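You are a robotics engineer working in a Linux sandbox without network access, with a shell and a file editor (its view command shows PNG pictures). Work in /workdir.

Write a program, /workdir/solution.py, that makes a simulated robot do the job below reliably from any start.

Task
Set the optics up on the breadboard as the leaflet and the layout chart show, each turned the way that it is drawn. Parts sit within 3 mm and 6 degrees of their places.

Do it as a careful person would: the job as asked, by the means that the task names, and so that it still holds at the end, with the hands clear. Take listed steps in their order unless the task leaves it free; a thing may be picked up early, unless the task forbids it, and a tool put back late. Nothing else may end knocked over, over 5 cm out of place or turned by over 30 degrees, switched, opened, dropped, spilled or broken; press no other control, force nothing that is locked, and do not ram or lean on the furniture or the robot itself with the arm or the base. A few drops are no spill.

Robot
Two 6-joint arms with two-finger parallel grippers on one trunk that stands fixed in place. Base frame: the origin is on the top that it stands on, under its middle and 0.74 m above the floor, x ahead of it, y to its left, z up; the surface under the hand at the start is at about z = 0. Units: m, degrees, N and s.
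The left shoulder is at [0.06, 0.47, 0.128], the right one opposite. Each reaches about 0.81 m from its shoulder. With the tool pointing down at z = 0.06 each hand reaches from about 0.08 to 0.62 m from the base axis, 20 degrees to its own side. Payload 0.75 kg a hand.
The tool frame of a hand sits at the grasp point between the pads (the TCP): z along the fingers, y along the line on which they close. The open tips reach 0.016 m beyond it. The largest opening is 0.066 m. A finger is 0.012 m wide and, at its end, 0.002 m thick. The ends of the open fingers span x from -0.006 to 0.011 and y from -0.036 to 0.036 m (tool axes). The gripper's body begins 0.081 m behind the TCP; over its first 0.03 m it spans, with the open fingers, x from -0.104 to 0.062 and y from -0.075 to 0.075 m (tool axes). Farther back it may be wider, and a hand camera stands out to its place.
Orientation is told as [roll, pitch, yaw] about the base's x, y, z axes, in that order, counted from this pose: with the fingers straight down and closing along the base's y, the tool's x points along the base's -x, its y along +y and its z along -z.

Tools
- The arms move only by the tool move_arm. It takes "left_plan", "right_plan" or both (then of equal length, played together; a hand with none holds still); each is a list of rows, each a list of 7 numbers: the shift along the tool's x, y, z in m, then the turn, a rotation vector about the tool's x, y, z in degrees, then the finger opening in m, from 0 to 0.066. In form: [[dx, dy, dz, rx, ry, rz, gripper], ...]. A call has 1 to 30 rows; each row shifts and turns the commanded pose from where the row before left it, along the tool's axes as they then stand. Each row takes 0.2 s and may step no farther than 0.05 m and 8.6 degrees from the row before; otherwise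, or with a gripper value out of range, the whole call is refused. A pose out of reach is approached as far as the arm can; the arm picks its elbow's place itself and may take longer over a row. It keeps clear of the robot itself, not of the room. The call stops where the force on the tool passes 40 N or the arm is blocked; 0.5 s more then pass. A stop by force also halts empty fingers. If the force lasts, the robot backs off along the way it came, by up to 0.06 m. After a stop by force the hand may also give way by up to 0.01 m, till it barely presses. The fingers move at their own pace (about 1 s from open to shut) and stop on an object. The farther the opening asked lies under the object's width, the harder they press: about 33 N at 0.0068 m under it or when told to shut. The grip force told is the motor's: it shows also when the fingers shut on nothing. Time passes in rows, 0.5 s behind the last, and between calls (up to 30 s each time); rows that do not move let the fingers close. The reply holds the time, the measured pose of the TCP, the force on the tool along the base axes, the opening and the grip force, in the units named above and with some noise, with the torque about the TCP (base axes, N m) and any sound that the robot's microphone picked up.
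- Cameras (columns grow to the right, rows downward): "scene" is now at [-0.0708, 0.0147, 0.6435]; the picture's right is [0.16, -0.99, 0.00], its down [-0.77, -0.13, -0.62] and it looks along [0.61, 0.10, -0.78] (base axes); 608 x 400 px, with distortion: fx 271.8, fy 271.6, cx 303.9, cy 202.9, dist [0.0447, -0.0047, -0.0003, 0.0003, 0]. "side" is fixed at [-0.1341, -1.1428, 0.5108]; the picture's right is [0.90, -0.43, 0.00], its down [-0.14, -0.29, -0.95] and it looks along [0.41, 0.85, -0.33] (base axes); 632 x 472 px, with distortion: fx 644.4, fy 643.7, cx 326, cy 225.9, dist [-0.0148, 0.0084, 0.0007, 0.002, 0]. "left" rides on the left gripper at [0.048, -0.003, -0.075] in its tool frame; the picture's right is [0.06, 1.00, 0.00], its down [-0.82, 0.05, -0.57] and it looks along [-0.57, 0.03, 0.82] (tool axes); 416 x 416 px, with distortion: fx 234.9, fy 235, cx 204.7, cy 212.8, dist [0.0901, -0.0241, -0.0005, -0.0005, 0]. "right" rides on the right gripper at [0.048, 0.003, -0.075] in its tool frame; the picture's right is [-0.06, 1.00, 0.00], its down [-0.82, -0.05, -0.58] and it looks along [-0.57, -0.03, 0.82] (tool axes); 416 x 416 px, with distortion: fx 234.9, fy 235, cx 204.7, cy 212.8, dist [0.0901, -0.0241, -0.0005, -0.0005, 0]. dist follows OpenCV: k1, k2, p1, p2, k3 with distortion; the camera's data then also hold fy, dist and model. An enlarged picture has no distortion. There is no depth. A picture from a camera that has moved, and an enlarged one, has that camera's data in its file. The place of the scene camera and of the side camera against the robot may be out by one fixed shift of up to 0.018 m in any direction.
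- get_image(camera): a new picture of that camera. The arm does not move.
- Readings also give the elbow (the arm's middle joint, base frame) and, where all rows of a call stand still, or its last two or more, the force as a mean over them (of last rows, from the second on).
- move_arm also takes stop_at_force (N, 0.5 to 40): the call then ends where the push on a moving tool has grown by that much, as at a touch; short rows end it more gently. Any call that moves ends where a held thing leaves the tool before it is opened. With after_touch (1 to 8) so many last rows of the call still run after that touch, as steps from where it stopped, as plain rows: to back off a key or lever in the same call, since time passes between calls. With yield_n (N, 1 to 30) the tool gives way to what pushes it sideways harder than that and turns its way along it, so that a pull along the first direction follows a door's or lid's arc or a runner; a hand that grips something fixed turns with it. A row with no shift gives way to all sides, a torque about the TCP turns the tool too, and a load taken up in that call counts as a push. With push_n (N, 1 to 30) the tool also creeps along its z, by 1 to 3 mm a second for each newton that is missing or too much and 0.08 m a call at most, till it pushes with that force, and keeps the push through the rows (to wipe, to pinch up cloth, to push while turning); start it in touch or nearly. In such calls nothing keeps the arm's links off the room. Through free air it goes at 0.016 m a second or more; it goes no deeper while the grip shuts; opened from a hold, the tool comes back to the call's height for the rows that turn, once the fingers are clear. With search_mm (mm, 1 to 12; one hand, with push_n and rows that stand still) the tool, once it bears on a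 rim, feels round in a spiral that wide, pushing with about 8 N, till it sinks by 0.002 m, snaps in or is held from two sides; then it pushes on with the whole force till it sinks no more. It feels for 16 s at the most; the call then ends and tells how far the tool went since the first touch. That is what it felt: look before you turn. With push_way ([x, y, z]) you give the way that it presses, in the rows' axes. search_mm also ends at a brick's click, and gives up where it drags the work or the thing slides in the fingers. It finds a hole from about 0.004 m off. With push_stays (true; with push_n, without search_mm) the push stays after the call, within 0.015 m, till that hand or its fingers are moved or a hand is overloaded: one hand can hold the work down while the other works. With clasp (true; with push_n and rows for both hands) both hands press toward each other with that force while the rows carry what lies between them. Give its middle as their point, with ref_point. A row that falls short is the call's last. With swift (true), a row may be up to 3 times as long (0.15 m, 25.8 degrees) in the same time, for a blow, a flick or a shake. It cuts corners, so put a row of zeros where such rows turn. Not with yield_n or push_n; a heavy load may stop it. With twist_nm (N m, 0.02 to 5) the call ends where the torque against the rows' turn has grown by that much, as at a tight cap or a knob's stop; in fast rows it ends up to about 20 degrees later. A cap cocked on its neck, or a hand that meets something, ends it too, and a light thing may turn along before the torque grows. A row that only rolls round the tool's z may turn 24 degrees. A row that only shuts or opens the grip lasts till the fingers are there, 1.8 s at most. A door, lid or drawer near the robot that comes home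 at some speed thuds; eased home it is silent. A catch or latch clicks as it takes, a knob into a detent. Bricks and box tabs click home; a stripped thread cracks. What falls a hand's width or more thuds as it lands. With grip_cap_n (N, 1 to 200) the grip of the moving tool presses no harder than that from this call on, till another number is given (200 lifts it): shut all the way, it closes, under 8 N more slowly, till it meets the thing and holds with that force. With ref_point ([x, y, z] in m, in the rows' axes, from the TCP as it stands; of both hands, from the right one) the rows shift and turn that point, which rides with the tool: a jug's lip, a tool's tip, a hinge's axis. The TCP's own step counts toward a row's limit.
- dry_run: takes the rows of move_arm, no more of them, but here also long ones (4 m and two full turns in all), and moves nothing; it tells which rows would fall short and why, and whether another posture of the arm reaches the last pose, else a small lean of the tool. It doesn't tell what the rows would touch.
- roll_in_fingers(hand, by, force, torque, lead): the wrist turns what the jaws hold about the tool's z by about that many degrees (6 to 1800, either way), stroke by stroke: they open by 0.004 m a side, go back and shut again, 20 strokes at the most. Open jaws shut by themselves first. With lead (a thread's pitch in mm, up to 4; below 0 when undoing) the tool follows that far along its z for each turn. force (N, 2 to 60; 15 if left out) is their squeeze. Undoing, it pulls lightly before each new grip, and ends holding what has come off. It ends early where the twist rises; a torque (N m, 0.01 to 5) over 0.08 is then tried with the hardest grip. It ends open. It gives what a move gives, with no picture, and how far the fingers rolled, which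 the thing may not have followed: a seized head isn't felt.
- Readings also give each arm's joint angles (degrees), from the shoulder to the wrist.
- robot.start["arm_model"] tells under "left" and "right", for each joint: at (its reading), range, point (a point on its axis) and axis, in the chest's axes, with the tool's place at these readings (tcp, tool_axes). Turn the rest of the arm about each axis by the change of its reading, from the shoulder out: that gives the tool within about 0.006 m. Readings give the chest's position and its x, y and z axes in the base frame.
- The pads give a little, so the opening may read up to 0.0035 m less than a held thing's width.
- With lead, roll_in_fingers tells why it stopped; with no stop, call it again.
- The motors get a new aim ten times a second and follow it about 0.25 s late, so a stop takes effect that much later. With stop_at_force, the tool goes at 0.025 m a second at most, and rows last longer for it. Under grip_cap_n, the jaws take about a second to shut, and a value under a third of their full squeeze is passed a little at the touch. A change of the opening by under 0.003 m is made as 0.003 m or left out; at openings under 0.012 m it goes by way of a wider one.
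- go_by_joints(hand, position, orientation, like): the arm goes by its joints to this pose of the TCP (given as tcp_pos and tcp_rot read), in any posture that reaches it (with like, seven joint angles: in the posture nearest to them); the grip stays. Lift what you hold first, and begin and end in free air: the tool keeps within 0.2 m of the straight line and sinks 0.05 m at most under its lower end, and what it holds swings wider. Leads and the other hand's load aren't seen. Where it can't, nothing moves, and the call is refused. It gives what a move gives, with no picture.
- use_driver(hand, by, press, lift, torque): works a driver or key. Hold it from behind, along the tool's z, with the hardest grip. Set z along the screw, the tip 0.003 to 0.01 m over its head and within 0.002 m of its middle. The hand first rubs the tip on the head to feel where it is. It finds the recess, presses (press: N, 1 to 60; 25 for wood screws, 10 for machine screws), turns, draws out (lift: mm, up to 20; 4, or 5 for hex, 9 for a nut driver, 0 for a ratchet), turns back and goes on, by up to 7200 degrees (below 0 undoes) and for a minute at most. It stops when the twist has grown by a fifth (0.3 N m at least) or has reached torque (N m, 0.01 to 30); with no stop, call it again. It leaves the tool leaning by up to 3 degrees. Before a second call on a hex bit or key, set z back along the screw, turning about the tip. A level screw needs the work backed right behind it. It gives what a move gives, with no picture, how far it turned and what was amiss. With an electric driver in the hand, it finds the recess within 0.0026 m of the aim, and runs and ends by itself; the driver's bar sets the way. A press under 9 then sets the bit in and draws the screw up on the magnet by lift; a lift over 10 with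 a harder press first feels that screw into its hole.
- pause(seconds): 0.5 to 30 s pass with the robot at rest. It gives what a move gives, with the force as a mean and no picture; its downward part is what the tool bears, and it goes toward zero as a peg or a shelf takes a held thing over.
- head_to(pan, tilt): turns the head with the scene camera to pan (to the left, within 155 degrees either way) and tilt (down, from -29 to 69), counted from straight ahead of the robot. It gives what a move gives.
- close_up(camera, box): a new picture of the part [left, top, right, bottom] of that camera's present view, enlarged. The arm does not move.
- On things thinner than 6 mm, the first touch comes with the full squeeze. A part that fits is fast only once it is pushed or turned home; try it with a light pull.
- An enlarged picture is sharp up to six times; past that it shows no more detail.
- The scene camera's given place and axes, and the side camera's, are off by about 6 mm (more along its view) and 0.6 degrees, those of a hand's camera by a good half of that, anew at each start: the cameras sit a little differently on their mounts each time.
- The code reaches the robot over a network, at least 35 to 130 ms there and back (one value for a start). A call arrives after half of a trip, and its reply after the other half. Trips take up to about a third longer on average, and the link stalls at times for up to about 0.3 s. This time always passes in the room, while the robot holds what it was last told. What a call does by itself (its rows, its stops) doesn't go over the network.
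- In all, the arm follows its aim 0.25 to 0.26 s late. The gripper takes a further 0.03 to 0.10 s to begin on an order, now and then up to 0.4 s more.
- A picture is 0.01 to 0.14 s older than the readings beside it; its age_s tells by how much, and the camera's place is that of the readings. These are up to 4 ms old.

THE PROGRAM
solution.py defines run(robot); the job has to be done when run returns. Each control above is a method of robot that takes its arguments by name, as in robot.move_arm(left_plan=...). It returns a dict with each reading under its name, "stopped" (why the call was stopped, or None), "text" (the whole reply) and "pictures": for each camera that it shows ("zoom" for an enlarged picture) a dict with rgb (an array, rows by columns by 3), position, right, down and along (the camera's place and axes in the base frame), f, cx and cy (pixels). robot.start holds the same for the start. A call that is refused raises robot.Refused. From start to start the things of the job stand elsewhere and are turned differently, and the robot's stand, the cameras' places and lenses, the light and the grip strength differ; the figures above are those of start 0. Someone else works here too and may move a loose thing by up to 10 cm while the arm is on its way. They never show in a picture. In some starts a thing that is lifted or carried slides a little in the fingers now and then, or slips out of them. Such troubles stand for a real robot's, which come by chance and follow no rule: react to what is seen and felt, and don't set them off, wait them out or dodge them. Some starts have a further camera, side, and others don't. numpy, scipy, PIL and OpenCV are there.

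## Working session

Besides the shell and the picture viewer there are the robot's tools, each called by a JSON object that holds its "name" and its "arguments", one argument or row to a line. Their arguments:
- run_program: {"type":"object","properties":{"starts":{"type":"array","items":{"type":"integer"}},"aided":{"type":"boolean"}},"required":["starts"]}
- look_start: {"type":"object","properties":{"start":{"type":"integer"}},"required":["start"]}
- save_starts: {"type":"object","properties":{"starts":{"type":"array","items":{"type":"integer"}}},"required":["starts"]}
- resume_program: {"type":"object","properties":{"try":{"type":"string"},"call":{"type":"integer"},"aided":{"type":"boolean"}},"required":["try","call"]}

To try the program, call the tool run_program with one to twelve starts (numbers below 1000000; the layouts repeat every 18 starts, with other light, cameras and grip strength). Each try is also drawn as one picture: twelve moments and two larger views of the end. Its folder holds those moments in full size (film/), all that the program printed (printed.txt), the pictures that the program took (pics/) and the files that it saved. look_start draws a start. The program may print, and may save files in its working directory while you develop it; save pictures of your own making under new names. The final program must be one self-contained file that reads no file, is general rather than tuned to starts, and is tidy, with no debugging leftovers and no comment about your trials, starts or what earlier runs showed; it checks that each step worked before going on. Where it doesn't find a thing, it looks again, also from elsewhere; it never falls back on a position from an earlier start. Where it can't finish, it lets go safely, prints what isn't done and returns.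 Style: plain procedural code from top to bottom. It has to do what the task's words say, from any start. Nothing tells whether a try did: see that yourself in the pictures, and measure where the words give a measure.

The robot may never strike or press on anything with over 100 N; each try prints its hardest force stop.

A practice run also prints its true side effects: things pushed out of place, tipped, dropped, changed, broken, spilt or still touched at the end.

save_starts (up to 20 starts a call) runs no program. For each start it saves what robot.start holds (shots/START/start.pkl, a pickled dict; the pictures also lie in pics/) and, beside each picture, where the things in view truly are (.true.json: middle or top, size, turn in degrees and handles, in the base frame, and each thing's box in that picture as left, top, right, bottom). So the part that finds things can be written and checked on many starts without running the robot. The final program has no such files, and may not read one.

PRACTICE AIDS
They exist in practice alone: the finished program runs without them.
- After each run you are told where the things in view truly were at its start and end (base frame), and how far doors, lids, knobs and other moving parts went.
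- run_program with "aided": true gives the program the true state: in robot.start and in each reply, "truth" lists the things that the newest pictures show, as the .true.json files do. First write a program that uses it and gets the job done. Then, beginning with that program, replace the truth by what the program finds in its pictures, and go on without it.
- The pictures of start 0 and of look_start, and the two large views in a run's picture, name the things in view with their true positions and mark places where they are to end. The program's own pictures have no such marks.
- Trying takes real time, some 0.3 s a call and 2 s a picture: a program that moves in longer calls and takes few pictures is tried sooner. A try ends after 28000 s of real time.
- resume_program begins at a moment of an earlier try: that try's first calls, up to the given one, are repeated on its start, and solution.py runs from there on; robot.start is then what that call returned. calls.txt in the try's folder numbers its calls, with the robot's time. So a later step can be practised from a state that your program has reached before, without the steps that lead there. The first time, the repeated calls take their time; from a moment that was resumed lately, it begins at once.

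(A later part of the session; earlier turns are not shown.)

```bash
cd /workdir; cat src/e_vision.py src/f_calibrate.py
```

```text
from d_arm import *


# --------------------------------------------------------------------------------------------------- views

def view_of(picture):
    axes = Rotation.from_matrix(np.stack([picture['right'], picture['down'], picture['along']], 1)).as_matrix()
    return dict(rgb=picture['rgb'], T=pose(axes, picture['position']), k=picture.get('dist', (0, 0))[:2],
                f=np.array([picture['f'], picture.get('fy', picture['f'])]),
                c=np.array([picture['cx'], picture['cy']]), screens=[])


def eye_of(view):
    return view['T'][:3, 3]


def pixels(view, points):
    """Where points in the camera's frame show in the picture."""
    xy = points[..., :2] / np.maximum(points[..., 2:], 0.001)
    if view['k'][0]:
        r2 = np.minimum((xy * xy).sum(-1, keepdims=True), 2.5)
        xy = xy * (1 + view['k'][0] * r2 + view['k'][1] * r2 * r2)
    return xy * view['f'] + view['c']


def project(view, points):
    return pixels(view, carry(inverse(view['T']), points))


def inside(view, uv, margin=2):
    rows, columns = view['rgb'].shape[:2]
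    return ((uv > margin) & (uv < (columns - 1 - margin, rows - 1 - margin))).all(-1)


def sample(image, uv):
    uv = uv.astype('f4')
    return cv2.remap(image, uv[..., 0], uv[..., 1], cv2.INTER_LINEAR, borderMode=cv2.BORDER_REPLICATE)


def pixels_per_metre(view, point):
    return view['f'][0] / max(0.01, carry(inverse(view['T']), point)[2])


def take_picture(rig, camera, window=None):
    robot = rig['robot']
    reply = robot.get_image(camera=camera) if window is None else robot.close_up(camera=camera, box=window)
    return dict(view_of(next(iter(reply['pictures'].values()))), camera=camera)


def window_round(lens, point, radius):
    """The part of a camera's picture that shows a ball of this radius round the point."""
    rows, columns = lens['rgb'].shape[:2]
    half = np.clip(radius * pixels_per_metre(lens, point), rows / 12, rows / 2) * np.array([columns / rows, 1])
    middle = np.clip(project(lens, point), half, (columns, rows) - half)
    return [*(middle - half).tolist(), *(middle + half).tolist()]


def scene_view(rig, point=None, radius=0.0):
    """A picture from the scene camera, enlarged round the point if one is given."""
    view = take_picture(rig, 'scene', None if point is None else window_round(rig['lens'], point, radius))
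    return dict(view, T=rig['scene fix'] @ view['T'])


def fingers_at(tool, width):
    return [body(hand + ' finger', tool @ shift(y=side * width / 2)) for hand, side in HANDS.items()]


def posed(arm, view):
    """A hand camera's view with the pose that the arm's calibration gives it."""
    tool = tool_at(arm, view['q'])
    view.update(tool=tool, T=tool @ arm['mount'], screens=fingers_at(tool, view['width']))
    return view


def hand_view(rig, arm, point=None, radius=0.0):
    """A picture from a hand camera, enlarged round the point if one is given."""
    lens = dict(arm['lens'], T=tool_at(arm, arm['q']) @ arm['mount'])
    view = take_picture(rig, arm['hand'], None if point is None else window_round(lens, point, radius))
    arm['q'] = backward(inverse(shoulder(arm['hand'])) @ view['T'] @ inverse(arm['given mount']))
    return posed(arm, dict(view, q=arm['q'], width=arm['width']))


def redraw(views, axes, f, corner, size):
    """The views, which share one eye, as a single undistorted picture with other axes, focal length and bounds."""
    new = dict(T=pose(axes, eye_of(views[0])), f=np.array([f, f]), c=-np.asarray(corner, float), k=(0, 0),
               screens=views[0]['screens'], camera=views[0]['camera'], rgb=np.zeros((size[1], size[0], 3), 'u1'))
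    u, v = np.meshgrid(np.arange(size[0], dtype='f4'), np.arange(size[1], dtype='f4'))
    rays = np.stack([(u + corner[0]) / f, (v + corner[1]) / f, 1 + 0 * u], -1).astype('f4')
    depth = np.zeros(u.shape, 'f4')
    for view in views:
        rows, columns = view['rgb'].shape[:2]
        turned = (axes.T @ view['T'][:3, :3]).astype('f4')
        shown = inside(view, pixels(view, rays[::16, ::16] @ turned), -60)
        if not shown.any():
            continue
        area = tuple(slice(max(0, 16 * k.min() - 16), 16 * k.max() + 17) for k in np.nonzero(shown))
        uv = pixels(view, rays[area] @ turned)
        inward = np.minimum(uv, (columns - 1, rows - 1) - uv).min(-1)
        blur = 0.4 * view['f'][0] / f
        source = cv2.GaussianBlur(view['rgb'], (0, 0), blur) if blur > 0.6 else view['rgb']
        better = inward > depth[area]
        new['rgb'][area][better], depth[area][better] = sample(source, uv)[better], inward[better]
    return dict(new, covered=depth > 0)


def from_above(views, low, high, scale):
    """The views redrawn as a map of the table between two corners, with so many pixels to the metre."""
    eye = eye_of(views[0])
    corner, size = (eye[:2] - high)[::-1] * scale, ((np.array(high) - low)[::-1] * scale).astype(int)
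    return redraw(views, np.array([[0, -1, 0], [-1, 0, 0], [0, 0, -1.0]]), scale * eye[2], corner, size)


def cut_out(view, point, radius, scale):
    """The surroundings of a point in a view, redrawn with so many pixels to the metre."""
    way, half = point - eye_of(view), int(radius * scale)
    return redraw([view], heading(way)[:3, :3], scale * length(way), (-half, -half), (2 * half, 2 * half))


# --------------------------------------------------------------------------------- fitting models to edges

def facing_edges(model, eye):
    """The edge points that make an outline or a crease toward an eye in the model's frame."""
    edges = model['edges']
    rays = unit(eye - edges['at'])
    left, right = (edges['left'] * rays).sum(1), (edges['right'] * rays).sum(1)
    return np.flatnonzero((left * right < 0) | (edges['sharp'] & (left > 0.1) & (right > 0.1)))


def in_sight(view, points, things):
    """Which points the view shows, with the things and the robot's fingers in the way."""
    seen, eye = inside(view, project(view, points)), eye_of(view)
    rays = unit(points - eye)
    for thing in [*view['screens'], *things]:
        toward = middle_of(thing) - eye
        k = np.flatnonzero(seen & (toward @ toward - (rays @ toward) ** 2 < thing['model']['radius'] ** 2))
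        if len(k):
            back = inverse(thing['T'])
            seen[k] = ~shadowed(thing['model'], carry(back, points[k]), carry(back, eye))
    return seen


def visible_edges(thing, view, others):
    edges = thing['model']['edges']
    k = facing_edges(thing['model'], carry(inverse(thing['T']), eye_of(view)))
    return k[in_sight(view, carry(thing['T'], edges['at'][k] + edges['lift'][k]), [thing, *others])]


def edge_normals(view, points, ways):
    """Pixels and normals, in the picture, of edges that are given in the camera's frame."""
    uv = pixels(view, points)
    along = unit(pixels(view, points + ways * 1e-4) - uv)
    return uv, along[..., ::-1] * (-1, 1)


def slopes(view):
    """The picture's gradients, on a scale that treats dark and bright things more alike."""
    if 'slopes' not in view:
        soft = cv2.GaussianBlur(np.sqrt(view['rgb'].astype('f4') + 8) * 16, (0, 0), 0.8)
        view['slopes'] = cv2.Sobel(soft, -1, 1, 0, scale=1 / 8), cv2.Sobel(soft, -1, 0, 1, scale=1 / 8)
    return view['slopes']


def edge_strength(gx, gy, nx, ny):
    """The gradient across an edge with this normal, and how surely it is such an edge."""
    across = np.sqrt(((gx * nx + gy * ny) ** 2).mean(-1))
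    surplus = (across - np.sqrt(((gy * nx - gx * ny) ** 2).mean(-1))).clip(0)
    return across, surplus ** 2 / (surplus ** 2 + 2.5 ** 2)


def find_edges(view, uv, normal, reach):
    """How far along each normal the picture has its likeliest edge, and how sure that is."""
    offsets = np.arange(-np.ceil(reach) - 1, np.ceil(reach) + 1.1)
    line = uv[:, None] + offsets[:, None] * normal[:, None]
    gx, gy = [sample(slope, line) for slope in slopes(view)]
    across, sure = edge_strength(gx, gy, normal[:, :1, None], normal[:, 1:, None])
    middle = across[:, 1:-1]
    sure = sure[:, 1:-1] * ((middle >= across[:, :-2]) & (middle > across[:, 2:]))
    best = (sure * np.sqrt(middle) * np.exp(-(offsets[1:-1] / reach) ** 2)).argmax(1)
    rows = np.arange(len(uv))
    a, b, c = across[rows, best], across[rows, best + 1], across[rows, best + 2]
    return offsets[best + 1] + (0.5 * (a - c) / np.minimum(a + c - 2 * b, -1e-6)).clip(-0.5, 0.5), sure[rows, best]


def edge_terms(thing, k, view, reach):
    """For the edge points k: how a small motion of the thing moves them, how far they miss, and their weights."""
    edges, M = thing['model']['edges'], inverse(view['T']) @ thing['T']
    points = carry(M, edges['at'][k])
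    uv, normal = edge_normals(view, points, edges['way'][k] @ M[:3, :3].T)
    miss, sure = find_edges(view, uv, normal, reach)
    pull = np.stack([((pixels(view, points + M[:3, i] * 1e-5) - uv) * normal).sum(1) * 1e5 for i in range(3)], 1)
    return np.c_[pull, np.cross(edges['at'][k], pull)], miss, sure, edges['weight'][k] / 3


def fit(thing, views, others, reaches, prior=None):
    """Moves a thing till its edges lie on those in the views, searching so many pixels in each round.

    The prior is a pose and the inverse covariance of a small motion from it. The result tells what share of the
    visible edges was found, and how firmly they fix the pose.
    """
    thing = dict(thing, share=0.0, firmness=np.zeros((6, 6)))
    anchor, stiffness = prior or (thing['T'], np.diag([1e3] * 3 + [1.0] * 3))
    for count, reach in enumerate(reaches):
        if count % 3 == 0:
            shown = [(visible_edges(thing, view, others), view) for view in views]
        terms = [edge_terms(thing, k, view, reach) for k, view in shown if len(k) > 4]
        if not terms:
            break
        J, miss, sure, weight = map(np.concatenate, zip(*terms))
        step, home = np.zeros(6), stiffness @ gap(thing['T'], anchor)
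        for _ in range(4):
            trust = sure * weight / (1 + ((miss - J @ step) / max(reach / 2, 0.7)) ** 2) ** 2
            firmness = (J.T * trust) @ J
            step = np.linalg.solve(firmness + stiffness, J.T @ (trust * miss) + home)
        found = sure * (np.abs(miss - J @ step) < 1)
        thing.update(T=thing['T'] @ nudge(step), share=np.average(found, weights=weight), firmness=firmness)
    return thing
from e_vision import *


# --------------------------------------------------------------- finding the board and calibrating the arms

# Likely sizes of an arm's errors: joint offsets, the camera's mount, the base's place, and flex under load.
ERROR_SIZES = np.r_[np.radians([0.7, 0.7, 0.7, 3, 3, 3]), [0.004] * 3, np.radians([0.4] * 3), 0.015, 0.015, 0.001,
                    np.radians([0.15, 0.15, 1]), np.radians([0.01, 0.1, 0.2, 0.3, 0.4, 0.01])]
# Poses of the left hand from which it looks at the board: place, turn and lean. The right hand's are mirrored.
BOARD_LOOKS = [(-0.1, 0.13, 0.22, -50, 0), (-0.03, 0.2, 0.19, -140, 15), (0, 0.1, 0.2, 170, 25),
               (-0.08, 0.02, 0.19, -100, -15), (-0.06, 0.12, 0.2, 0, 30), (0, 0.05, 0.2, 60, 10),
               (-0.06, 0.25, 0.2, -20, -5), (-0.14, 0.05, 0.19, 10, 0)]


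def new_rig(robot):
    """All that the program knows about the robot and the room."""
    start = robot.start
    rig = {'robot': robot, 'arms': {}, 'parts': [], 'fixtures': [], 'scene fix': np.eye(4), 'white': {}}
    for hand in HANDS:
        lens = view_of(start['pictures'][hand])
        axes = Rotation.from_matrix(np.transpose(start['arm_model'][hand]['tool_axes'])).as_matrix()
        mount = inverse(pose(axes, start[hand + '_tcp_pos'])) @ lens['T']
        rig['arms'][hand] = {'hand': hand, 'lens': lens, 'given mount': mount, 'given base': shoulder(hand),
                             'opening': WIDEST, 'held': None, 'parked': True}
        set_errors(rig['arms'][hand], np.zeros(len(ERROR_SIZES)))
    note(rig, start)
    return rig


def set_errors(arm, errors):
    offset, mount, base, flex = np.split(errors * ERROR_SIZES, 4)
    arm.update(errors=errors, offset=offset, mount=arm['given mount'] @ nudge(mount),
               base=arm['given base'] @ nudge(base), flex=flex)


def board_marks():
    """Points on the board's red lines, white labels and black holes."""
    marks = {'red': [], 'white': [], 'black': []}
    for piece in model_of('bench')['pieces']:
        if piece['facing'] is not None and piece['paint'] in marks:
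            size = np.ptp(piece['points'], axis=0)
            along = spread(max(0, size.max() / 2 - 0.005), 0.008)[:, None] * (size == size.max())
            marks[piece['paint']].append(piece['points'].mean(0) + along)
    return {paint: np.concatenate(points).astype('f4') for paint, points in marks.items()}


def board_likeness(view, poses, scale):
    """How well the board's marks match the picture, for each pose of the board; scale is in pixels per metre."""
    rgb = view['rgb'].astype('f4')
    grey = rgb.mean(2)
    red = ((rgb[..., 0] - rgb[..., 1:].max(2)) / (rgb[..., 0] + 20) * 3).clip(0, 1)
    light = cv2.GaussianBlur(grey, (0, 0), scale * 0.0015) / (cv2.GaussianBlur(grey, (0, 0), scale * 0.012) + 5)
    cues = dict(red=cv2.dilate(red, np.ones((3, 3))), white=(3 * light - 3).clip(-1, 1),
                black=(3 - 3 * light).clip(-0.3, 1))
    marks, scores = board_marks(), []
    for some in np.array_split((inverse(view['T']) @ poses).astype('f4'), len(poses) // 2000 + 1):
        uv = {paint: pixels(view, carry(some, points)) for paint, points in marks.items()}
        scores.append(sum((sample(cues[paint], uv[paint]) * inside(view, uv[paint])).sum(1) for paint in marks))
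    return np.concatenate(scores)


def find_board(rig):
    """Finds the board with the scene camera, and makes its frame the frame of everything."""
    rig['lens'] = view = scene_view(rig)
    x, y, facing = lattice(np.arange(0.2, 0.46, 0.005), np.arange(-0.14, 0.18, 0.005), spread(16, 2)).T
    guesses = shift(x, y) @ turn('z', facing)
    board = fit(body('bench', guesses[board_likeness(view, guesses, 400).argmax()]), [view], [], (3, 2, 2, 1.5))
    views = [scene_view(rig, carry(board['T'], np.array([0, y, 0.02])), 0.17) for y in (-0.22, 0, 0.22)]
    board = fit(board, views, [], (5, 3, 2, 2, 1.5))
    if board['share'] < 0.2:
        raise Mishap('the breadboard is not in sight')
    T = board['T']
    rig['scene fix'] = inverse(T)
    rig['lens'] = dict(view, T=inverse(T) @ view['T'])
    base = inverse(shift(*T[:2, 3]) @ turn('z', np.degrees(np.arctan2(T[1, 0], T[0, 0]))))
    rig['fixtures'] = [body('bench', np.eye(4)), body('mast', base)]
    for hand, arm in rig['arms'].items():
        arm['given base'] = base @ shoulder(hand)
        set_errors(arm, arm['errors'])
        rig['fixtures'].append(body('arm base', arm['base'] @ shift(z=-0.128)))


def sighting(view, board):
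    """The camera pose that a fit of the board gives, with weights for how well each direction is known."""
    T = inverse(board['T']) @ view['T']
    about_eye = np.eye(6)
    about_eye[:3, 3:] = np.cross(np.eye(3), T[:3, 3])
    doubt = (np.linalg.inv(board['firmness'] + np.eye(6)) * 1.5 ** 2
             + about_eye @ np.diag([0.0002] * 3 + [0.001] * 3) ** 2 @ about_eye.T)
    return view['q'], inverse(T), np.linalg.inv(np.linalg.cholesky(doubt))


def fit_arm(arm, sightings):
    """Finds the arm's errors that explain the sightings best."""
    q, seen, weights = map(np.array, zip(*sightings))

    def misses(errors):
        set_errors(arm, errors)
        miss = gap(np.eye(4), tool_at(arm, q) @ arm['mount'] @ seen)
        return np.r_[np.einsum('nij,nj->ni', weights, miss).ravel(), errors]

    set_errors(arm, least_squares(misses, arm['errors'], loss='soft_l1', f_scale=2).x)


def search_board(view, doubt):
    """Fits the board in a view whose direction may be off by so many degrees."""
    turns = lattice(spread(doubt, 0.75), spread(doubt, 0.75), spread(0.6 * doubt, 0.15 * doubt))
    guesses = view['T'] @ pose(Rotation.from_rotvec(turns, degrees=True).as_matrix()) @ inverse(view['T'])
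    scores, fits = board_likeness(view, guesses, 1200), []
    for _ in range(3):
        best = scores.argmax()
        scores[np.abs(turns - turns[best])[:, :2].max(1) < 2] = -np.inf
        fits.append(fit(body('bench', guesses[best]), [view], [], (6, 4, 3)))
    return fit(max(fits, key=lambda board: board['share']), [view], [], (2, 1.5, 1.5))


def calibrate(rig, arm):
    """Looks at the board from several sides to learn where the hand truly is. Returns the views."""
    side, views, sightings = HANDS[arm['hand']], [], []
    for x, y, z, facing, lean in BOARD_LOOKS:
        q = joints_for(arm, shift(x, side * y, z) @ turn('z', side * facing) @ DOWN @ turn('y', lean))
        if not reachable(q) or arm_room(rig, arm, q[None])[0] < 0.025:
            continue
        travel(rig, arm, q)
        note(rig, rig['robot'].pause(seconds=0.5))
        views.append(hand_view(rig, arm))
        board = search_board(views[-1], 10 if len(sightings) < 3 else 4)
        if board['share'] > 0.25:
            sightings.append(sighting(views[-1], board))
            fit_arm(arm, sightings)
    boards = [fit(body('bench', np.eye(4)), [posed(arm, view)], [], (4, 2, 1.5)) for view in views]
    sightings = [sighting(view, board) for view, board in zip(views, boards) if board['share'] > 0.25]
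    if len(sightings) < 4:
        raise Mishap(f"the {arm['hand']} hand's camera does not see the board")
    fit_arm(arm, sightings)
    return [posed(arm, view) for view in views]


def fold_arms(rig):
    for arm in rig['arms'].values():
        go_by_joints(rig, arm, backward(shift(z=0.03) @ forward(arm['q'])))
        follow(rig, arm, [parked(arm)])
    note(rig, rig['robot'].head_to(pan=0, tilt=60))


def table_views(rig):
    """Enlarged scene pictures that together cover the table."""
    lens, views = rig['lens'], []
    rows, columns = lens['rgb'].shape[:2]
    x, y, z = lattice(np.arange(-0.04, 0.68, 0.02), spread(0.66, 0.02), (0, 0.09)).T
    uv = project(lens, carry(rig['fixtures'][1]['T'], np.c_[x, y, z]))
    size = np.array([columns, rows]) / 4.6
    for corner in lattice(np.linspace(0, columns - size[0], 5),
                          np.linspace(max(0, uv[:, 1].min()), min(rows, uv[:, 1].max()) - size[1], 4)):
        if ((uv > corner) & (uv < corner + size)).all(1).sum() > 10:
            view = take_picture(rig, 'scene', [*corner.tolist(), *(corner + size).tolist()])
            views.append(dict(view, T=rig['scene fix'] @ view['T']))
    return views


def look_at(rig, point, earlier=(), arms=None, radius=0.075):
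    """Brings a hand camera over the point, from another side than the earlier views had, and takes a picture."""
    way, roll = directions(120), np.arange(0, 360, 30)
    way = way[way[:, 2] > 0.7]
    eyes = point + 0.24 * way
    novelty = np.min([length(way - unit(eye_of(view) - point)) for view in earlier] + [np.full(len(way), 0.6)], 0)
    probes = point + 0.015 * directions(14) + (0, 0, 0.005)
    things = [thing for thing in surroundings(rig) if length(middle_of(thing) - point) > 0.03]
    cameras = shift(*eyes.T) @ heading(-way)
    open_view = [in_sight(dict(rig['lens'], T=T), probes, things).mean() for T in cameras]
    cameras = stack(cameras[:, None] @ turn('z', roll) @ turn('x', -8))
    merit = np.repeat(4 * novelty + 3 * np.array(open_view) + way[:, 2], len(roll))
    choices = []
    for arm in arms or rig['arms'].values():
        q = joints_for(arm, cameras @ inverse(arm['mount']))
        room, height = arm_room(rig, arm, q)
        effort = 0.3 * np.abs(q - arm['q']).max(1) + arm['parked']
        good = np.flatnonzero(reachable(q) & (room > 0.025) & (height > 0.115))
        choices += [(merit[i] - effort[i], arm['hand'], tuple(q[i])) for i in good]
    if not choices:
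        return None
    _, hand, q = max(choices)
    park(rig, other_arm(rig, hand))
    travel(rig, rig['arms'][hand], np.array(q))
    note(rig, rig['robot'].pause(seconds=0.5))
    return hand_view(rig, rig['arms'][hand], point, radius)


def other_arm(rig, hand):
    return rig['arms']['left' if hand == 'right' else 'right']
```

```bash
cd /workdir; cat src/g_find.py; cat lab/data.py lab/s1.py lab/s4.py; cat solution.py
```

```text
from f_calibrate import *


# ---------------------------------------------------------------------------------------- finding the parts

# Paints against the board's white labels: hue (degrees), saturation, brightness (logarithm), each with its
# spread, and how much a match tells.
PAINTS = {
    'red': (2, 4, 0.7, 0.12, -0.6, 0.35, 1), 'orange': (22, 3.5, 0.74, 0.1, -0.3, 0.3, 1),
    'brass': (38, 3.5, 0.55, 0.1, -0.55, 0.35, 1), 'yellow': (45, 3.5, 0.69, 0.11, -0.35, 0.35, 1),
    'green': (141, 12, 0.48, 0.13, -0.9, 0.35, 1), 'blue': (226, 5, 0.66, 0.09, -0.55, 0.3, 1),
    'purple': (267, 6, 0.5, 0.1, -0.65, 0.4, 1), 'brown': (18, 6, 0.46, 0.08, -0.95, 0.35, 1),
    'black': (0, 999, 0.15, 0.3, -2.7, 0.6, 0.5), 'white': (0, 999, 0.06, 0.08, -0.05, 0.17, 0.5),
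    'grey': (0, 999, 0.06, 0.05, -0.95, 0.22, 0.5), 'steel': (0, 999, 0.1, 0.15, -0.85, 0.22, 0.25),
    'bright': (0, 999, 0.1, 0.3, -0.55, 0.35, 1.25),
}
SLANTS = 8
TEMPLATE_WAYS = directions(300)


def white_level(views):
    """The colour that a camera gives to the board's white labels."""
    points = model_of('bench')['skin']['at'][model_of('bench')['skin']['paint'] == 'white']
    colours = np.concatenate([sample(view['rgb'], project(view, points)[None])[0][inside(view, project(view, points))]
                              for view in views]).astype(float)
    return np.median(colours[colours.sum(1) >= np.percentile(colours.sum(1), 60)], axis=0)


def hues(rgb, white):
    """Hue, saturation and the logarithm of brightness."""
    hsv = cv2.cvtColor(((rgb + 4.0) / (white + 4.0)).astype('f4'), cv2.COLOR_RGB2HSV)
    return hsv[..., 0], hsv[..., 1], np.log(hsv[..., 2])


def paint_match(colours, paint):
    """From 0 to 1: how much the colours look like the paint."""
    if paint not in PAINTS:
        return np.zeros(colours[0].shape, 'f4')
    hue, hue_spread, saturation, saturation_spread, brightness, brightness_spread, _ = PAINTS[paint]
    off = ((((colours[0] - hue + 180) % 360 - 180) / hue_spread) ** 2
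           + ((colours[1] - saturation) / saturation_spread) ** 2
           + ((colours[2] - brightness) / brightness_spread) ** 2)
    return 1 / (1 + (off / 5) ** 3)


def local_mean(image, sigma):
    small = cv2.resize(image, None, fx=0.25, fy=0.25, interpolation=cv2.INTER_AREA)
    return cv2.resize(cv2.GaussianBlur(small, (0, 0), sigma / 4), image.shape[::-1])


def silhouette(view, things, paint):
    """Where the view shows the pieces of the things that have this paint."""
    mask = np.zeros(view['rgb'].shape[:2], 'u1')
    for thing in things:
        for piece in thing['model']['pieces']:
            if piece['paint'] == paint:
                corners = project(view, carry(thing['T'], piece['points'])).round().clip(-9999, 9999).astype('i4')
                cv2.fillConvexPoly(mask, cv2.convexHull(corners), 1)
    return mask


def slant_of(normals):
    return np.round(np.arctan2(normals[..., 1], normals[..., 0]) / np.pi * SLANTS).astype(int) % SLANTS


def evidence(rig, view, known):
    """Maps of the edges of each slant, and of each paint, that the known things don't account for.

    The view has one pixel to the millimetre; the maps have half of that.
    """
    gx, gy = slopes(view)
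    explained = np.zeros((SLANTS, *gx.shape[:2]), 'u1')
    for thing in known:
        k, edges, M = visible_edges(thing, view, []), thing['model']['edges'], inverse(view['T']) @ thing['T']
        uv, normal = edge_normals(view, carry(M, edges['at'][k]), edges['way'][k] @ M[:3, :3].T)
        explained[slant_of(normal), uv[:, 1].round().astype(int), uv[:, 0].round().astype(int)] = 1
    colours = hues(cv2.blur(view['rgb'], (2, 2)), rig['white'][view['camera']])
    square, paint_maps, blank = np.ones((3, 3)), [], ~view['covered']
    for paint in PAINTS:
        match = paint_match(colours, paint)
        if paint != 'steel':
            used = silhouette(view, known, paint)
            same = cv2.morphologyEx((match > 0.15).astype('u1'), cv2.MORPH_CLOSE, np.ones((5, 5))) & used
            blank |= cv2.erode(same, square) > 0
            match *= 1 - 0.8 * cv2.dilate(used, square)
        paint_maps.append(PAINTS[paint][-1] * (match - local_mean(match, 30) - 0.3 * (1 - match)))
    edge_maps = []
    for slant, angle in enumerate(np.arange(SLANTS) * np.pi / SLANTS):
        across, sure = edge_strength(gx, gy, float(np.cos(angle)), float(np.sin(angle)))
        ridge = across > 1.04 * cv2.blur(across, (5, 5))
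        used = cv2.dilate(explained[[slant - 1, slant, (slant + 1) % SLANTS]].max(0), square)
        there = cv2.GaussianBlur(cv2.dilate(sure * ridge * (1 - used) * ~blank, square), (0, 0), 0.7)
        chance = local_mean(there, 8).clip(0.15, 0.65)
        edge_maps.append(0.5 * (there * np.log(0.7 / chance) + (1 - there) * (1 - used) * np.log(0.3 / (1 - chance))))
    maps = np.stack([*edge_maps, *paint_maps, 0 * match]) * ~blank
    return dict(view, f=view['f'] / 2, c=view['c'] / 2, maps=(maps[:, ::2, ::2] * 100).astype('i1'))


@lru_cache(None)
def templates_of(kind):
    """For each direction of view: some edge points, mostly of the outline, and some painted points, with weights."""
    model, rows = model_of(kind), []
    edges, skin = model['edges'], model['skin']
    layer = np.array([SLANTS + [*PAINTS, paint].index(paint) for paint in skin['paint']])
    for way in TEMPLATE_WAYS:
        eye = model['centre'] + 0.6 * way
        k, facing = facing_edges(model, eye), skin['normal'] @ way
        j = np.flatnonzero(facing > 0.1)
        hidden = shadowed(model, np.r_[edges['at'][k] + edges['lift'][k], skin['at'][j] + MM * way], eye)
        k, j = k[~hidden[:len(k)]], j[~hidden[len(k):]]
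        across, behind = np.cross(edges['way'][k], way), eye + 1.3 * (edges['at'][k] - eye)
        covered = [shadowed(model, behind + side * 0.002 * unit(across), eye) for side in (1, -1)]
        span = np.cumsum(edges['weight'][k] * length(across) * np.where(covered[0] & covered[1], 0.3, 1))
        area = np.cumsum(skin['weight'] * facing[j])
        k = k[np.searchsorted(span, (np.arange(56) + 0.5) / 56 * span[-1])]
        j = j[np.searchsorted(area, (np.arange(28) + 0.5) / 28 * area[-1])]
        rows.append((edges['at'][k], edges['way'][k], span[-1] / 56, skin['at'][j], layer[j], area[-1] / 28))
    return [np.array(column) for column in zip(*rows)]


def scan(chart, kind, poses, reach):
    """Slides each pose level over the evidence, by up to so many cells. Returns the best scores and their poses."""
    centre, M = model_of(kind)['centre'], inverse(chart['T']) @ poses
    way = ((inverse(M)[:, :3, 3] - centre) @ TEMPLATE_WAYS.T).argmax(1)
    edge_at, edge_way, edge_weight, skin_at, layer, skin_weight = [column[way] for column in templates_of(kind)]
    uv, normal = edge_normals(chart, carry(M, edge_at), edge_way @ np.swapaxes(M[:, :3, :3], 1, 2))
    uv = np.concatenate([uv, pixels(chart, carry(M, skin_at))], 1).round().astype(int) - reach
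    layer, side, split = np.c_[slant_of(normal), layer], 2 * reach + 1, normal.shape[1]
    windows = np.lib.stride_tricks.sliding_window_view(chart['maps'], (side, side), (1, 2))
    u, v = uv[..., 0].clip(0, windows.shape[2] - 1), uv[..., 1].clip(0, windows.shape[1] - 1)
    scores, slides = np.zeros(len(poses)), np.zeros((len(poses), 2))
    for i in range(len(poses)):
        values = windows[layer[i], v[i], u[i]]
        total = (values[:split].sum(0, dtype='i2') * np.float32(edge_weight[i])
                 + values[split:].sum(0, dtype='i2') * np.float32(skin_weight[i] / 6))
        best = total.argmax()
        scores[i], slides[i] = total.flat[best] / 100, (best % side - reach, best // side - reach)
    middles = carry(poses, centre)
    rays = np.c_[(project(chart, middles) + slides - chart['c']) / chart['f'], np.ones(len(poses))]
    rays = rays @ chart['T'][:3, :3].T
    moved = eye_of(chart) + rays * ((middles - eye_of(chart)) / rays)[:, 2:]
    return scores, shift(*(moved - middles).T) @ poses


def mismatch(kind, poses, T):
    """How far a part at each of the poses is from looking like the part at T."""
    probes = model_of(kind)['centre'] + 0.02 * np.r_[np.eye(3), -np.eye(3)]
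    return np.min([length(carry(poses, probes) - carry(twin, probes)).max(-1) for twin in twins(kind, T)], axis=0)


def best_distinct(kind, scores, poses, count, apart=0.012):
    """The best-scoring poses that differ from one another."""
    scores, chosen = scores.copy(), []
    while len(chosen) < count and np.isfinite(scores).any():
        chosen.append(scores.argmax())
        scores[mismatch(kind, poses, poses[chosen[-1]]) < apart] = -np.inf
    return chosen


def grounded(kind, T, eye):
    """The part slid along the line of sight till it rests on the bench."""
    ray = unit(carry(T, model_of(kind)['centre']) - eye)
    slides = np.arange(-0.04, 0.03, 0.001)
    poses = shift(*(slides[:, None] * ray / -ray[2]).T) @ T
    points = carry(poses, outline_of(kind))
    room = np.minimum(distance(model_of('bench'), points) + MM, points[..., 2] - plate_height(points)).min(1)
    return poses[(-5 * room.clip(None, 0) - slides).argmin()]


def near(T, place=0.003, lean=4.0, facing=6.0, height=None):
    """A prior for a fit: the thing is at T, give or take so many metres and degrees."""
    doubt = np.r_[place, place, height or place, np.radians([lean, lean, facing])]
    axes = np.kron(np.eye(2), T[:3, :3])
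    return T, axes.T @ np.diag(4 / doubt ** 2) @ axes


def upright(T):
    return T[..., 2, 2] > 0.995


def refine(rig, thing, view, others, reach=0.004):
    """Fits a resting part in one view, and scores it: the length of edge found, less that of edge missed."""
    scale = pixels_per_metre(view, middle_of(thing))
    reaches = np.geomspace(max(2, reach * scale), 1.5, 6)
    prior = near(thing['T'], 0.005, 0.5, 10, 0.002) if upright(thing['T']) else near(thing['T'], 0.006, 8, 10, 0.004)
    thing = fit(thing, [view], others, reaches, prior)
    return dict(thing, score=judge(rig, thing, view, others))


def polish(rig, thing, view, others, rounds=12):
    """Fits again from nearby poses, and from the part turned about, since parallel edges can mislead a fit."""
    random, centre = np.random.default_rng(0), shift(*thing['model']['centre'])
    sizes = (0.0015, 0.0015, 0, 0, 0, 0.07) if upright(thing['T']) else (0.0015, 0.0015, 0.0015, 0.06, 0.06, 0.1)
    steps = [turn('z', 180), *(centre @ nudge(random.normal(0, sizes, (rounds, 6))) @ inverse(centre))]
    for step in steps:
        other = refine(rig, dict(thing, T=thing['T'] @ step), view, others, 0.002)
        thing = max(thing, other, key=lambda candidate: candidate['score'])
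    return thing


def judge(rig, thing, view, others):
    """How much speaks for the thing being where it is: edges found less edges missed, and likewise its paint."""
    k, skin = visible_edges(thing, view, others), thing['model']['skin']
    if len(k) < 5:
        return 0.0
    tolerance = max(1.0, 0.0005 * pixels_per_metre(view, middle_of(thing)))
    _, miss, sure, weight = edge_terms(thing, k, view, tolerance)
    ray = unit(carry(inverse(thing['T']), eye_of(view)) - thing['model']['centre'])
    seen = 3 * weight * length(np.cross(thing['model']['edges']['way'][k], ray))
    score = seen @ (sure * (np.abs(miss) < tolerance) - 0.3)
    j = np.flatnonzero(skin['normal'] @ ray > 0.2)
    j = j[in_sight(view, carry(thing['T'], skin['at'][j] + MM * ray), [thing, *others])]
    if len(j):
        colours = hues(sample(view['rgb'], project(view, carry(thing['T'], skin['at'][j]))[None]),
                       rig['white'][view['camera']])
        for paint in set(skin['paint'][j]) & set(PAINTS):
            area = skin['weight'] * (skin['normal'][j] @ ray) * (skin['paint'][j] == paint)
            score += PAINTS[paint][-1] * area @ (paint_match(colours, paint)[0] - 0.5) / 6
    usual = thing['kind'] == 'mirror' or upright(thing['T'])
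    return score if usual else 0.85 * score - 10


@lru_cache(None)
def likely_poses(kind, thorough):
    """The ways in which a part may lie about: at rest on a flat top or, if thorough, also leaning on something."""
    ways, others = resting_ways(kind), directions(90)
    if kind in POSTED:
        ways, others = ways[ways[:, 2] > -0.5], others[np.abs(others[:, 2] + 0.1) < 0.8]
    elif kind in ('vapour cell', 'filter'):
        ways = ways[(ways[:, 2] > 0.9) | (ways[:, 0] > 0.9)]
    poses = rested(kind, np.r_[ways, others] if thorough else ways, np.arange(0, 360, 12))
    return poses[best_distinct(kind, -np.arange(len(poses), dtype=float), poses, len(poses), 0.003)]


def promising(chart, kind, point):
    """Whether there are enough unexplained edges, and enough of the part's colour, near the point."""
    u, v = project(chart, point).astype(int)
    maps = chart['maps'][:, max(0, v - 30):v + 30, max(0, u - 30):u + 30]
    paints = list(model_of(kind)['skin']['paint'])
    vivid = [paint for paint in PAINTS if PAINTS[paint][1] < 90 and paints.count(paint) > 60]
    coloured = all((maps[SLANTS + [*PAINTS].index(paint)] > 15).sum() > 25 for paint in vivid)
    return coloured and (maps[:SLANTS] > 20).sum() > 60


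def rocked(kind, T, degrees):
    """The pose turned a little every way about the part's middle; an upright part only turns about the vertical."""
    steps = spread(degrees, degrees)
    turns = lattice((0,), (0,), spread(degrees, degrees / 2)) if upright(T) else lattice(steps, steps, steps)
    middle = shift(*carry(T, model_of(kind)['centre']))
    return middle @ pose(Rotation.from_rotvec(turns, degrees=True).as_matrix()) @ inverse(middle) @ T


def known_things(rig, but=None):
    return [rig['fixtures'][0], *[part for part in rig['parts'] if part['T'] is not None and part is not but]]


def fits_in(kind, poses, things):
    """Whether a part at each of the poses stays out of the things."""
    return clearances(carry(poses, model_of(kind)['middles']), 0, things)[:, :-1].min(1, initial=FAR) > -0.001


def by_score(things):
    return sorted(things, key=lambda thing: -thing['score'])


def search(rig, view, kinds, spots, reach, thorough=False):
    """The best fits of each kind of part within reach of the spots, in a view; parts that are known are left out."""
    known, eye = known_things(rig), eye_of(view)
    shadows = np.r_[spots, eye[:2] + (spots - eye[:2]) * eye[2] / (eye[2] - 0.09)]
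    chart = evidence(rig, from_above([view], shadows.min(0) - 0.11, shadows.max(0) + 0.11, 1000), known)
    found = []
    for kind in kinds:
        leads = []
        for x, y in spots:
            if promising(chart, kind, np.array([x, y, 0.035])):
                poses = shift(x, y, plate_height(np.array([x, y]))) @ likely_poses(kind, thorough or kind == 'mirror')
                scores, poses = scan(chart, kind, poses, round(reach / 0.002))
                scores[~fits_in(kind, poses, surroundings(rig)[1:])] = -np.inf
                leads += [(scores[i], poses[i]) for i in best_distinct(kind, scores, poses, max(4, 30 // len(spots)))]
        sharper = []
        for _, T in sorted(leads, key=lambda lead: -lead[0])[:120 if kind == 'mirror' else 30]:
            scores, poses = scan(chart, kind, rocked(kind, grounded(kind, T, eye), 7), 3)
            sharper.append((scores.max(), poses[scores.argmax()]))
        if sharper:
            scores, poses = map(np.array, zip(*sharper))
            fits = by_score(refine(rig, body(kind, poses[i]), view, known)
                            for i in best_distinct(kind, scores, poses, 30 if kind == 'mirror' else 10, 0.008))
            found += [polish(rig, thing, view, known) for thing in fits[:8 if kind == 'mirror' else 2]]
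    return by_score(found)


def table_spots(rig):
    """Points 64 mm apart all over the free part of the table."""
    x, y = lattice(np.arange(0, 0.68, 0.064), spread(0.64, 0.064)).T
    spots = carry(rig['fixtures'][1]['T'], np.c_[x, y, 0.02 + 0 * x])
    return spots[clearances(spots[:, None], 0, rig['fixtures'][1:])[:, :-1].min(1) > -0.012, :2]


def find_easels(rig, view):
    """Adds the two stands with the leaflet and the chart, which show as bright sheets, to the fixtures."""
    lens, base = rig['lens'], rig['fixtures'][1]['T']
    bright = cv2.GaussianBlur(np.log(lens['rgb'].min(2) + 10.0), (0, 0), 1)
    along = np.linspace(0.05, 0.95, 12)
    rim = np.r_[np.c_[0 * along, 2 * along - 1], np.c_[0 * along, 2 * along - 1],
                np.c_[along, 0 * along + 1], np.c_[along, 0 * along - 1]]
    inward = np.repeat([(0.03, 0), (0.03, 0), (0, -0.035), (0, 0.035)], len(along), axis=0)
    inner, outer = [(rim + side * inward) @ [(0.16, 0, 0.265), (0, 0.21, 0)] for side in (1, -1)]
    x, y, facing = lattice(np.arange(0.38, 0.68, 0.006), spread(0.48, 0.008), spread(16, 2)).T
    guesses, scores = base @ shift(x, y) @ turn('z', facing), []
    for some in np.array_split(guesses, 20):
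        a, b = [sample(bright, project(lens, carry(some, points))) for points in (inner, outer)]
        scores.append((a - b).clip(-0.3, 0.3).sum(1) + 0.3 * a.sum(1))
    scores = np.concatenate(scores)
    for _ in range(2):
        best = scores.argmax()
        scores[np.abs(y - y[best]) < 0.36] = -np.inf
        prior = near(guesses[best], 0.01, 0.05, 3, 0.0002)
        rig['fixtures'].append(fit(body('easel', guesses[best]), [view], rig['fixtures'][:1], (12, 8, 4, 2), prior))
import sys,time,pickle,glob,json; sys.path.insert(0,'/workdir/src')
from f_calibrate import *
np.set_printoptions(linewidth=200,suppress=True,precision=2)
NAMES={'fibre collimator':'fibre collimator','half-wave plate':'half-wave plate','brass iris':'iris','silver mirror':'mirror','quarter-wave plate':'quarter-wave plate','focusing lens':'lens','red photodiode':'photodiode','beam dump':'beam dump','optical isolator':'isolator','splitter cube':'splitter cube','vapour cell':'vapour cell','magnetic shield':'shield','filter block':'filter'}
def load(s):
    D=pickle.load(open(glob.glob(f'/workdir/runs/01[123]_start{s}/D.pkl')[0],'rb'))
    for v in D['cal']+[v for t,vs in D['looks'] for v in vs]: v['screens']=fingers_at(v['tool'],v['width'])
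    rig={'arms':D['arms'],'lens':D['lens'],'scene fix':D['fix'],'parts':[],'white':{},'fixtures':[body('bench',np.eye(4)),body('mast',D['base'])]+[body('arm base',a['given base']@shift(z=-.128)) for a in D['arms'].values()]}
    return D,rig
def save(name,img): cv2.imwrite('/tmp/'+name+'.png',np.ascontiguousarray(img[...,::-1]))
def draw(view,thing,others=(),colour=(0,255,0),img=None,scale=1):
    if img is None: img=cv2.resize(view['rgb'],None,fx=scale,fy=scale,interpolation=cv2.INTER_CUBIC)
    k=visible_edges(thing,view,list(others));uv=(project(view,carry(thing['T'],thing['model']['edges']['at'][k]))+.5)*scale-.5
    for u,v in np.round(uv).astype(int): img[v:v+1,u:u+1]=colour
    return img
def sheet(imgs,cols,size):
    imgs=[cv2.resize(i,size,interpolation=cv2.INTER_AREA) for i in imgs];imgs+=[0*imgs[0]]*(-len(imgs)%cols)
    return np.vstack([np.hstack(imgs[i:i+cols]) for i in range(0,len(imgs),cols)])
from data import *
from g_find import *
KINDS=sorted({p[0] for s in STEPS for p in s})
def main(s):
    D,rig=load(s);M=from_above(D['tiles'],(-.45,-.8),(.5,.8),1600);G=pickle.load(open(f'gt{s}.pkl','rb'))
    rig['white']={'scene':white_level([M])};find_easels(rig,M)
    t=time.time();F=search(rig,M,KINDS,table_spots(rig),.032);t=time.time()-t;out=[]
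    for k in KINDS:
        C=sorted([f for f in F if f['kind']==k],key=lambda f:-f['score']);gs=[T for kk,T,q in G if kk==k]
        d=np.array([[mismatch(k,f['T'][None],T)[0] for T in gs] for f in C])*(k not in('vapour cell','shield','filter'))+(k in('vapour cell','shield','filter'))*np.array([[length(middle_of(f)-middle_of(body(k,T))) for T in gs] for f in C]);pl=np.array([[length(middle_of(f)-carry(T,model_of(k)['centre'])) for T in gs] for f in C])
        good=[max([f['score'] for f,x in zip(C,d[:,i]) if x<.011],default=-1) for i in range(len(gs))];bad=max([f['score'] for f,x in zip(C,pl) if x.min()>.03],default=0);amb=max([f['score'] for f,x,y in zip(C,pl,d) if x.min()<.03 and y.min()>.011],default=0)
        if min(good)<1.5*bad or min(good)<1.15*amb: out.append(f"{k[:4]} {np.round(good)} amb {amb:.0f} bad {bad:.0f}")
    print(s,round(t),'|'.join(out),flush=True)
for s in sys.argv[1:]: main(int(s))
from data import *
from g_find import *
def main(s):
    D,rig=load(s);G=pickle.load(open(f'gt{s}.pkl','rb'));rig['white']={h:white_level([v for v in D['cal'] if v['camera']==h]) for h in HANDS};out=[];t=time.time()
    for i,((_,vs),(k,T,q)) in enumerate(zip(D['looks'],G)):
        rig['parts']=[body(kk,TT) for j,(kk,TT,q) in enumerate(G) if j!=i and kk!='mirror']
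        X=middle_of(body(k,T))[:2]+(.008,-.008)
        for v in vs:
            F=search(rig,v,[k],X[None],.024)
            if not F: out.append(k[:4]+' none');continue
            m=np.array([mismatch(k,f['T'][None],T)[0] for f in F]);o=[f['score'] for f in F if mismatch(k,f['T'][None],F[0]['T'])[0]>.011]+[0]
            if m[0]>.008 or F[0]["share"]<.45 or o[0]>.85*F[0]['score']: out.append(f"{k[:4]} d{m[0]*1e3:.0f} {F[0]['score']:.0f}/{o[0]:.0f} q{F[0]['share']:.2f}")
    print(s,round(time.time()-t),'|'.join(out),flush=True)
for s in sys.argv[1:]: main(int(s))
import sys,time,pickle,json,glob; sys.path.insert(0,'/workdir/src')
from f_calibrate import *
np.set_printoptions(linewidth=200,suppress=True,precision=2)
def slim(v): return {k:(x if k!='screens' else []) for k,x in v.items() if k!='slopes'} if v else None
def run(robot):
    t0=time.time();rig=new_rig(robot);fold_arms(rig);find_board(rig);tiles=table_views(rig)
    base=rig['fixtures'][1]['T'];truth=robot.start['truth'];seen={}
    for t in truth+robot.get_image(camera='scene')['truth']: seen[t['name']+str(np.round(t['centre'],2))]=t
    things=[t for t in seen.values() if t['size'][0]<.2]
    E=[t for t in seen.values() if t['size'][0]>.2][0]
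    rig['fixtures']+=[body('easel',base@shift(E['centre'][0]-.1-.01,y)) for y in (-.35,0,.35)]
    t1=time.time();cal=[]
    for arm in rig['arms'].values():
        vs=calibrate(rig,arm);cal+=vs;park(rig,arm)
        print(arm['hand'],len(vs),np.array([fit(body('bench',np.eye(4)),[v],[],(1.5,))['share'] for v in vs]))
    t2=time.time();looks=[]
    for t in sorted(things,key=lambda t:t['centre'][1]):
        X=carry(base,np.array(t['centre']));vs=[]
        for i in range(2 if t['tilt'] or 'dump' in t['name'] else 1):
            try: v=look_at(rig,X,vs)
            except Mishap as e: print(e);v=None
            if v is None: print('no look',t['name']);break
            vs.append(v)
        looks.append((t,[slim(v) for v in vs]))
    for arm in rig['arms'].values(): park(rig,arm)
    print(len(things),len(tiles),round(t1-t0),round(t2-t1),round(time.time()-t2))
    pickle.dump(dict(arms=rig['arms'],lens=slim(rig['lens']),fix=rig['scene fix'],base=base,tiles=tiles,cal=[slim(v) for v in cal],looks=looks,E=E),open('D.pkl','wb'))
```

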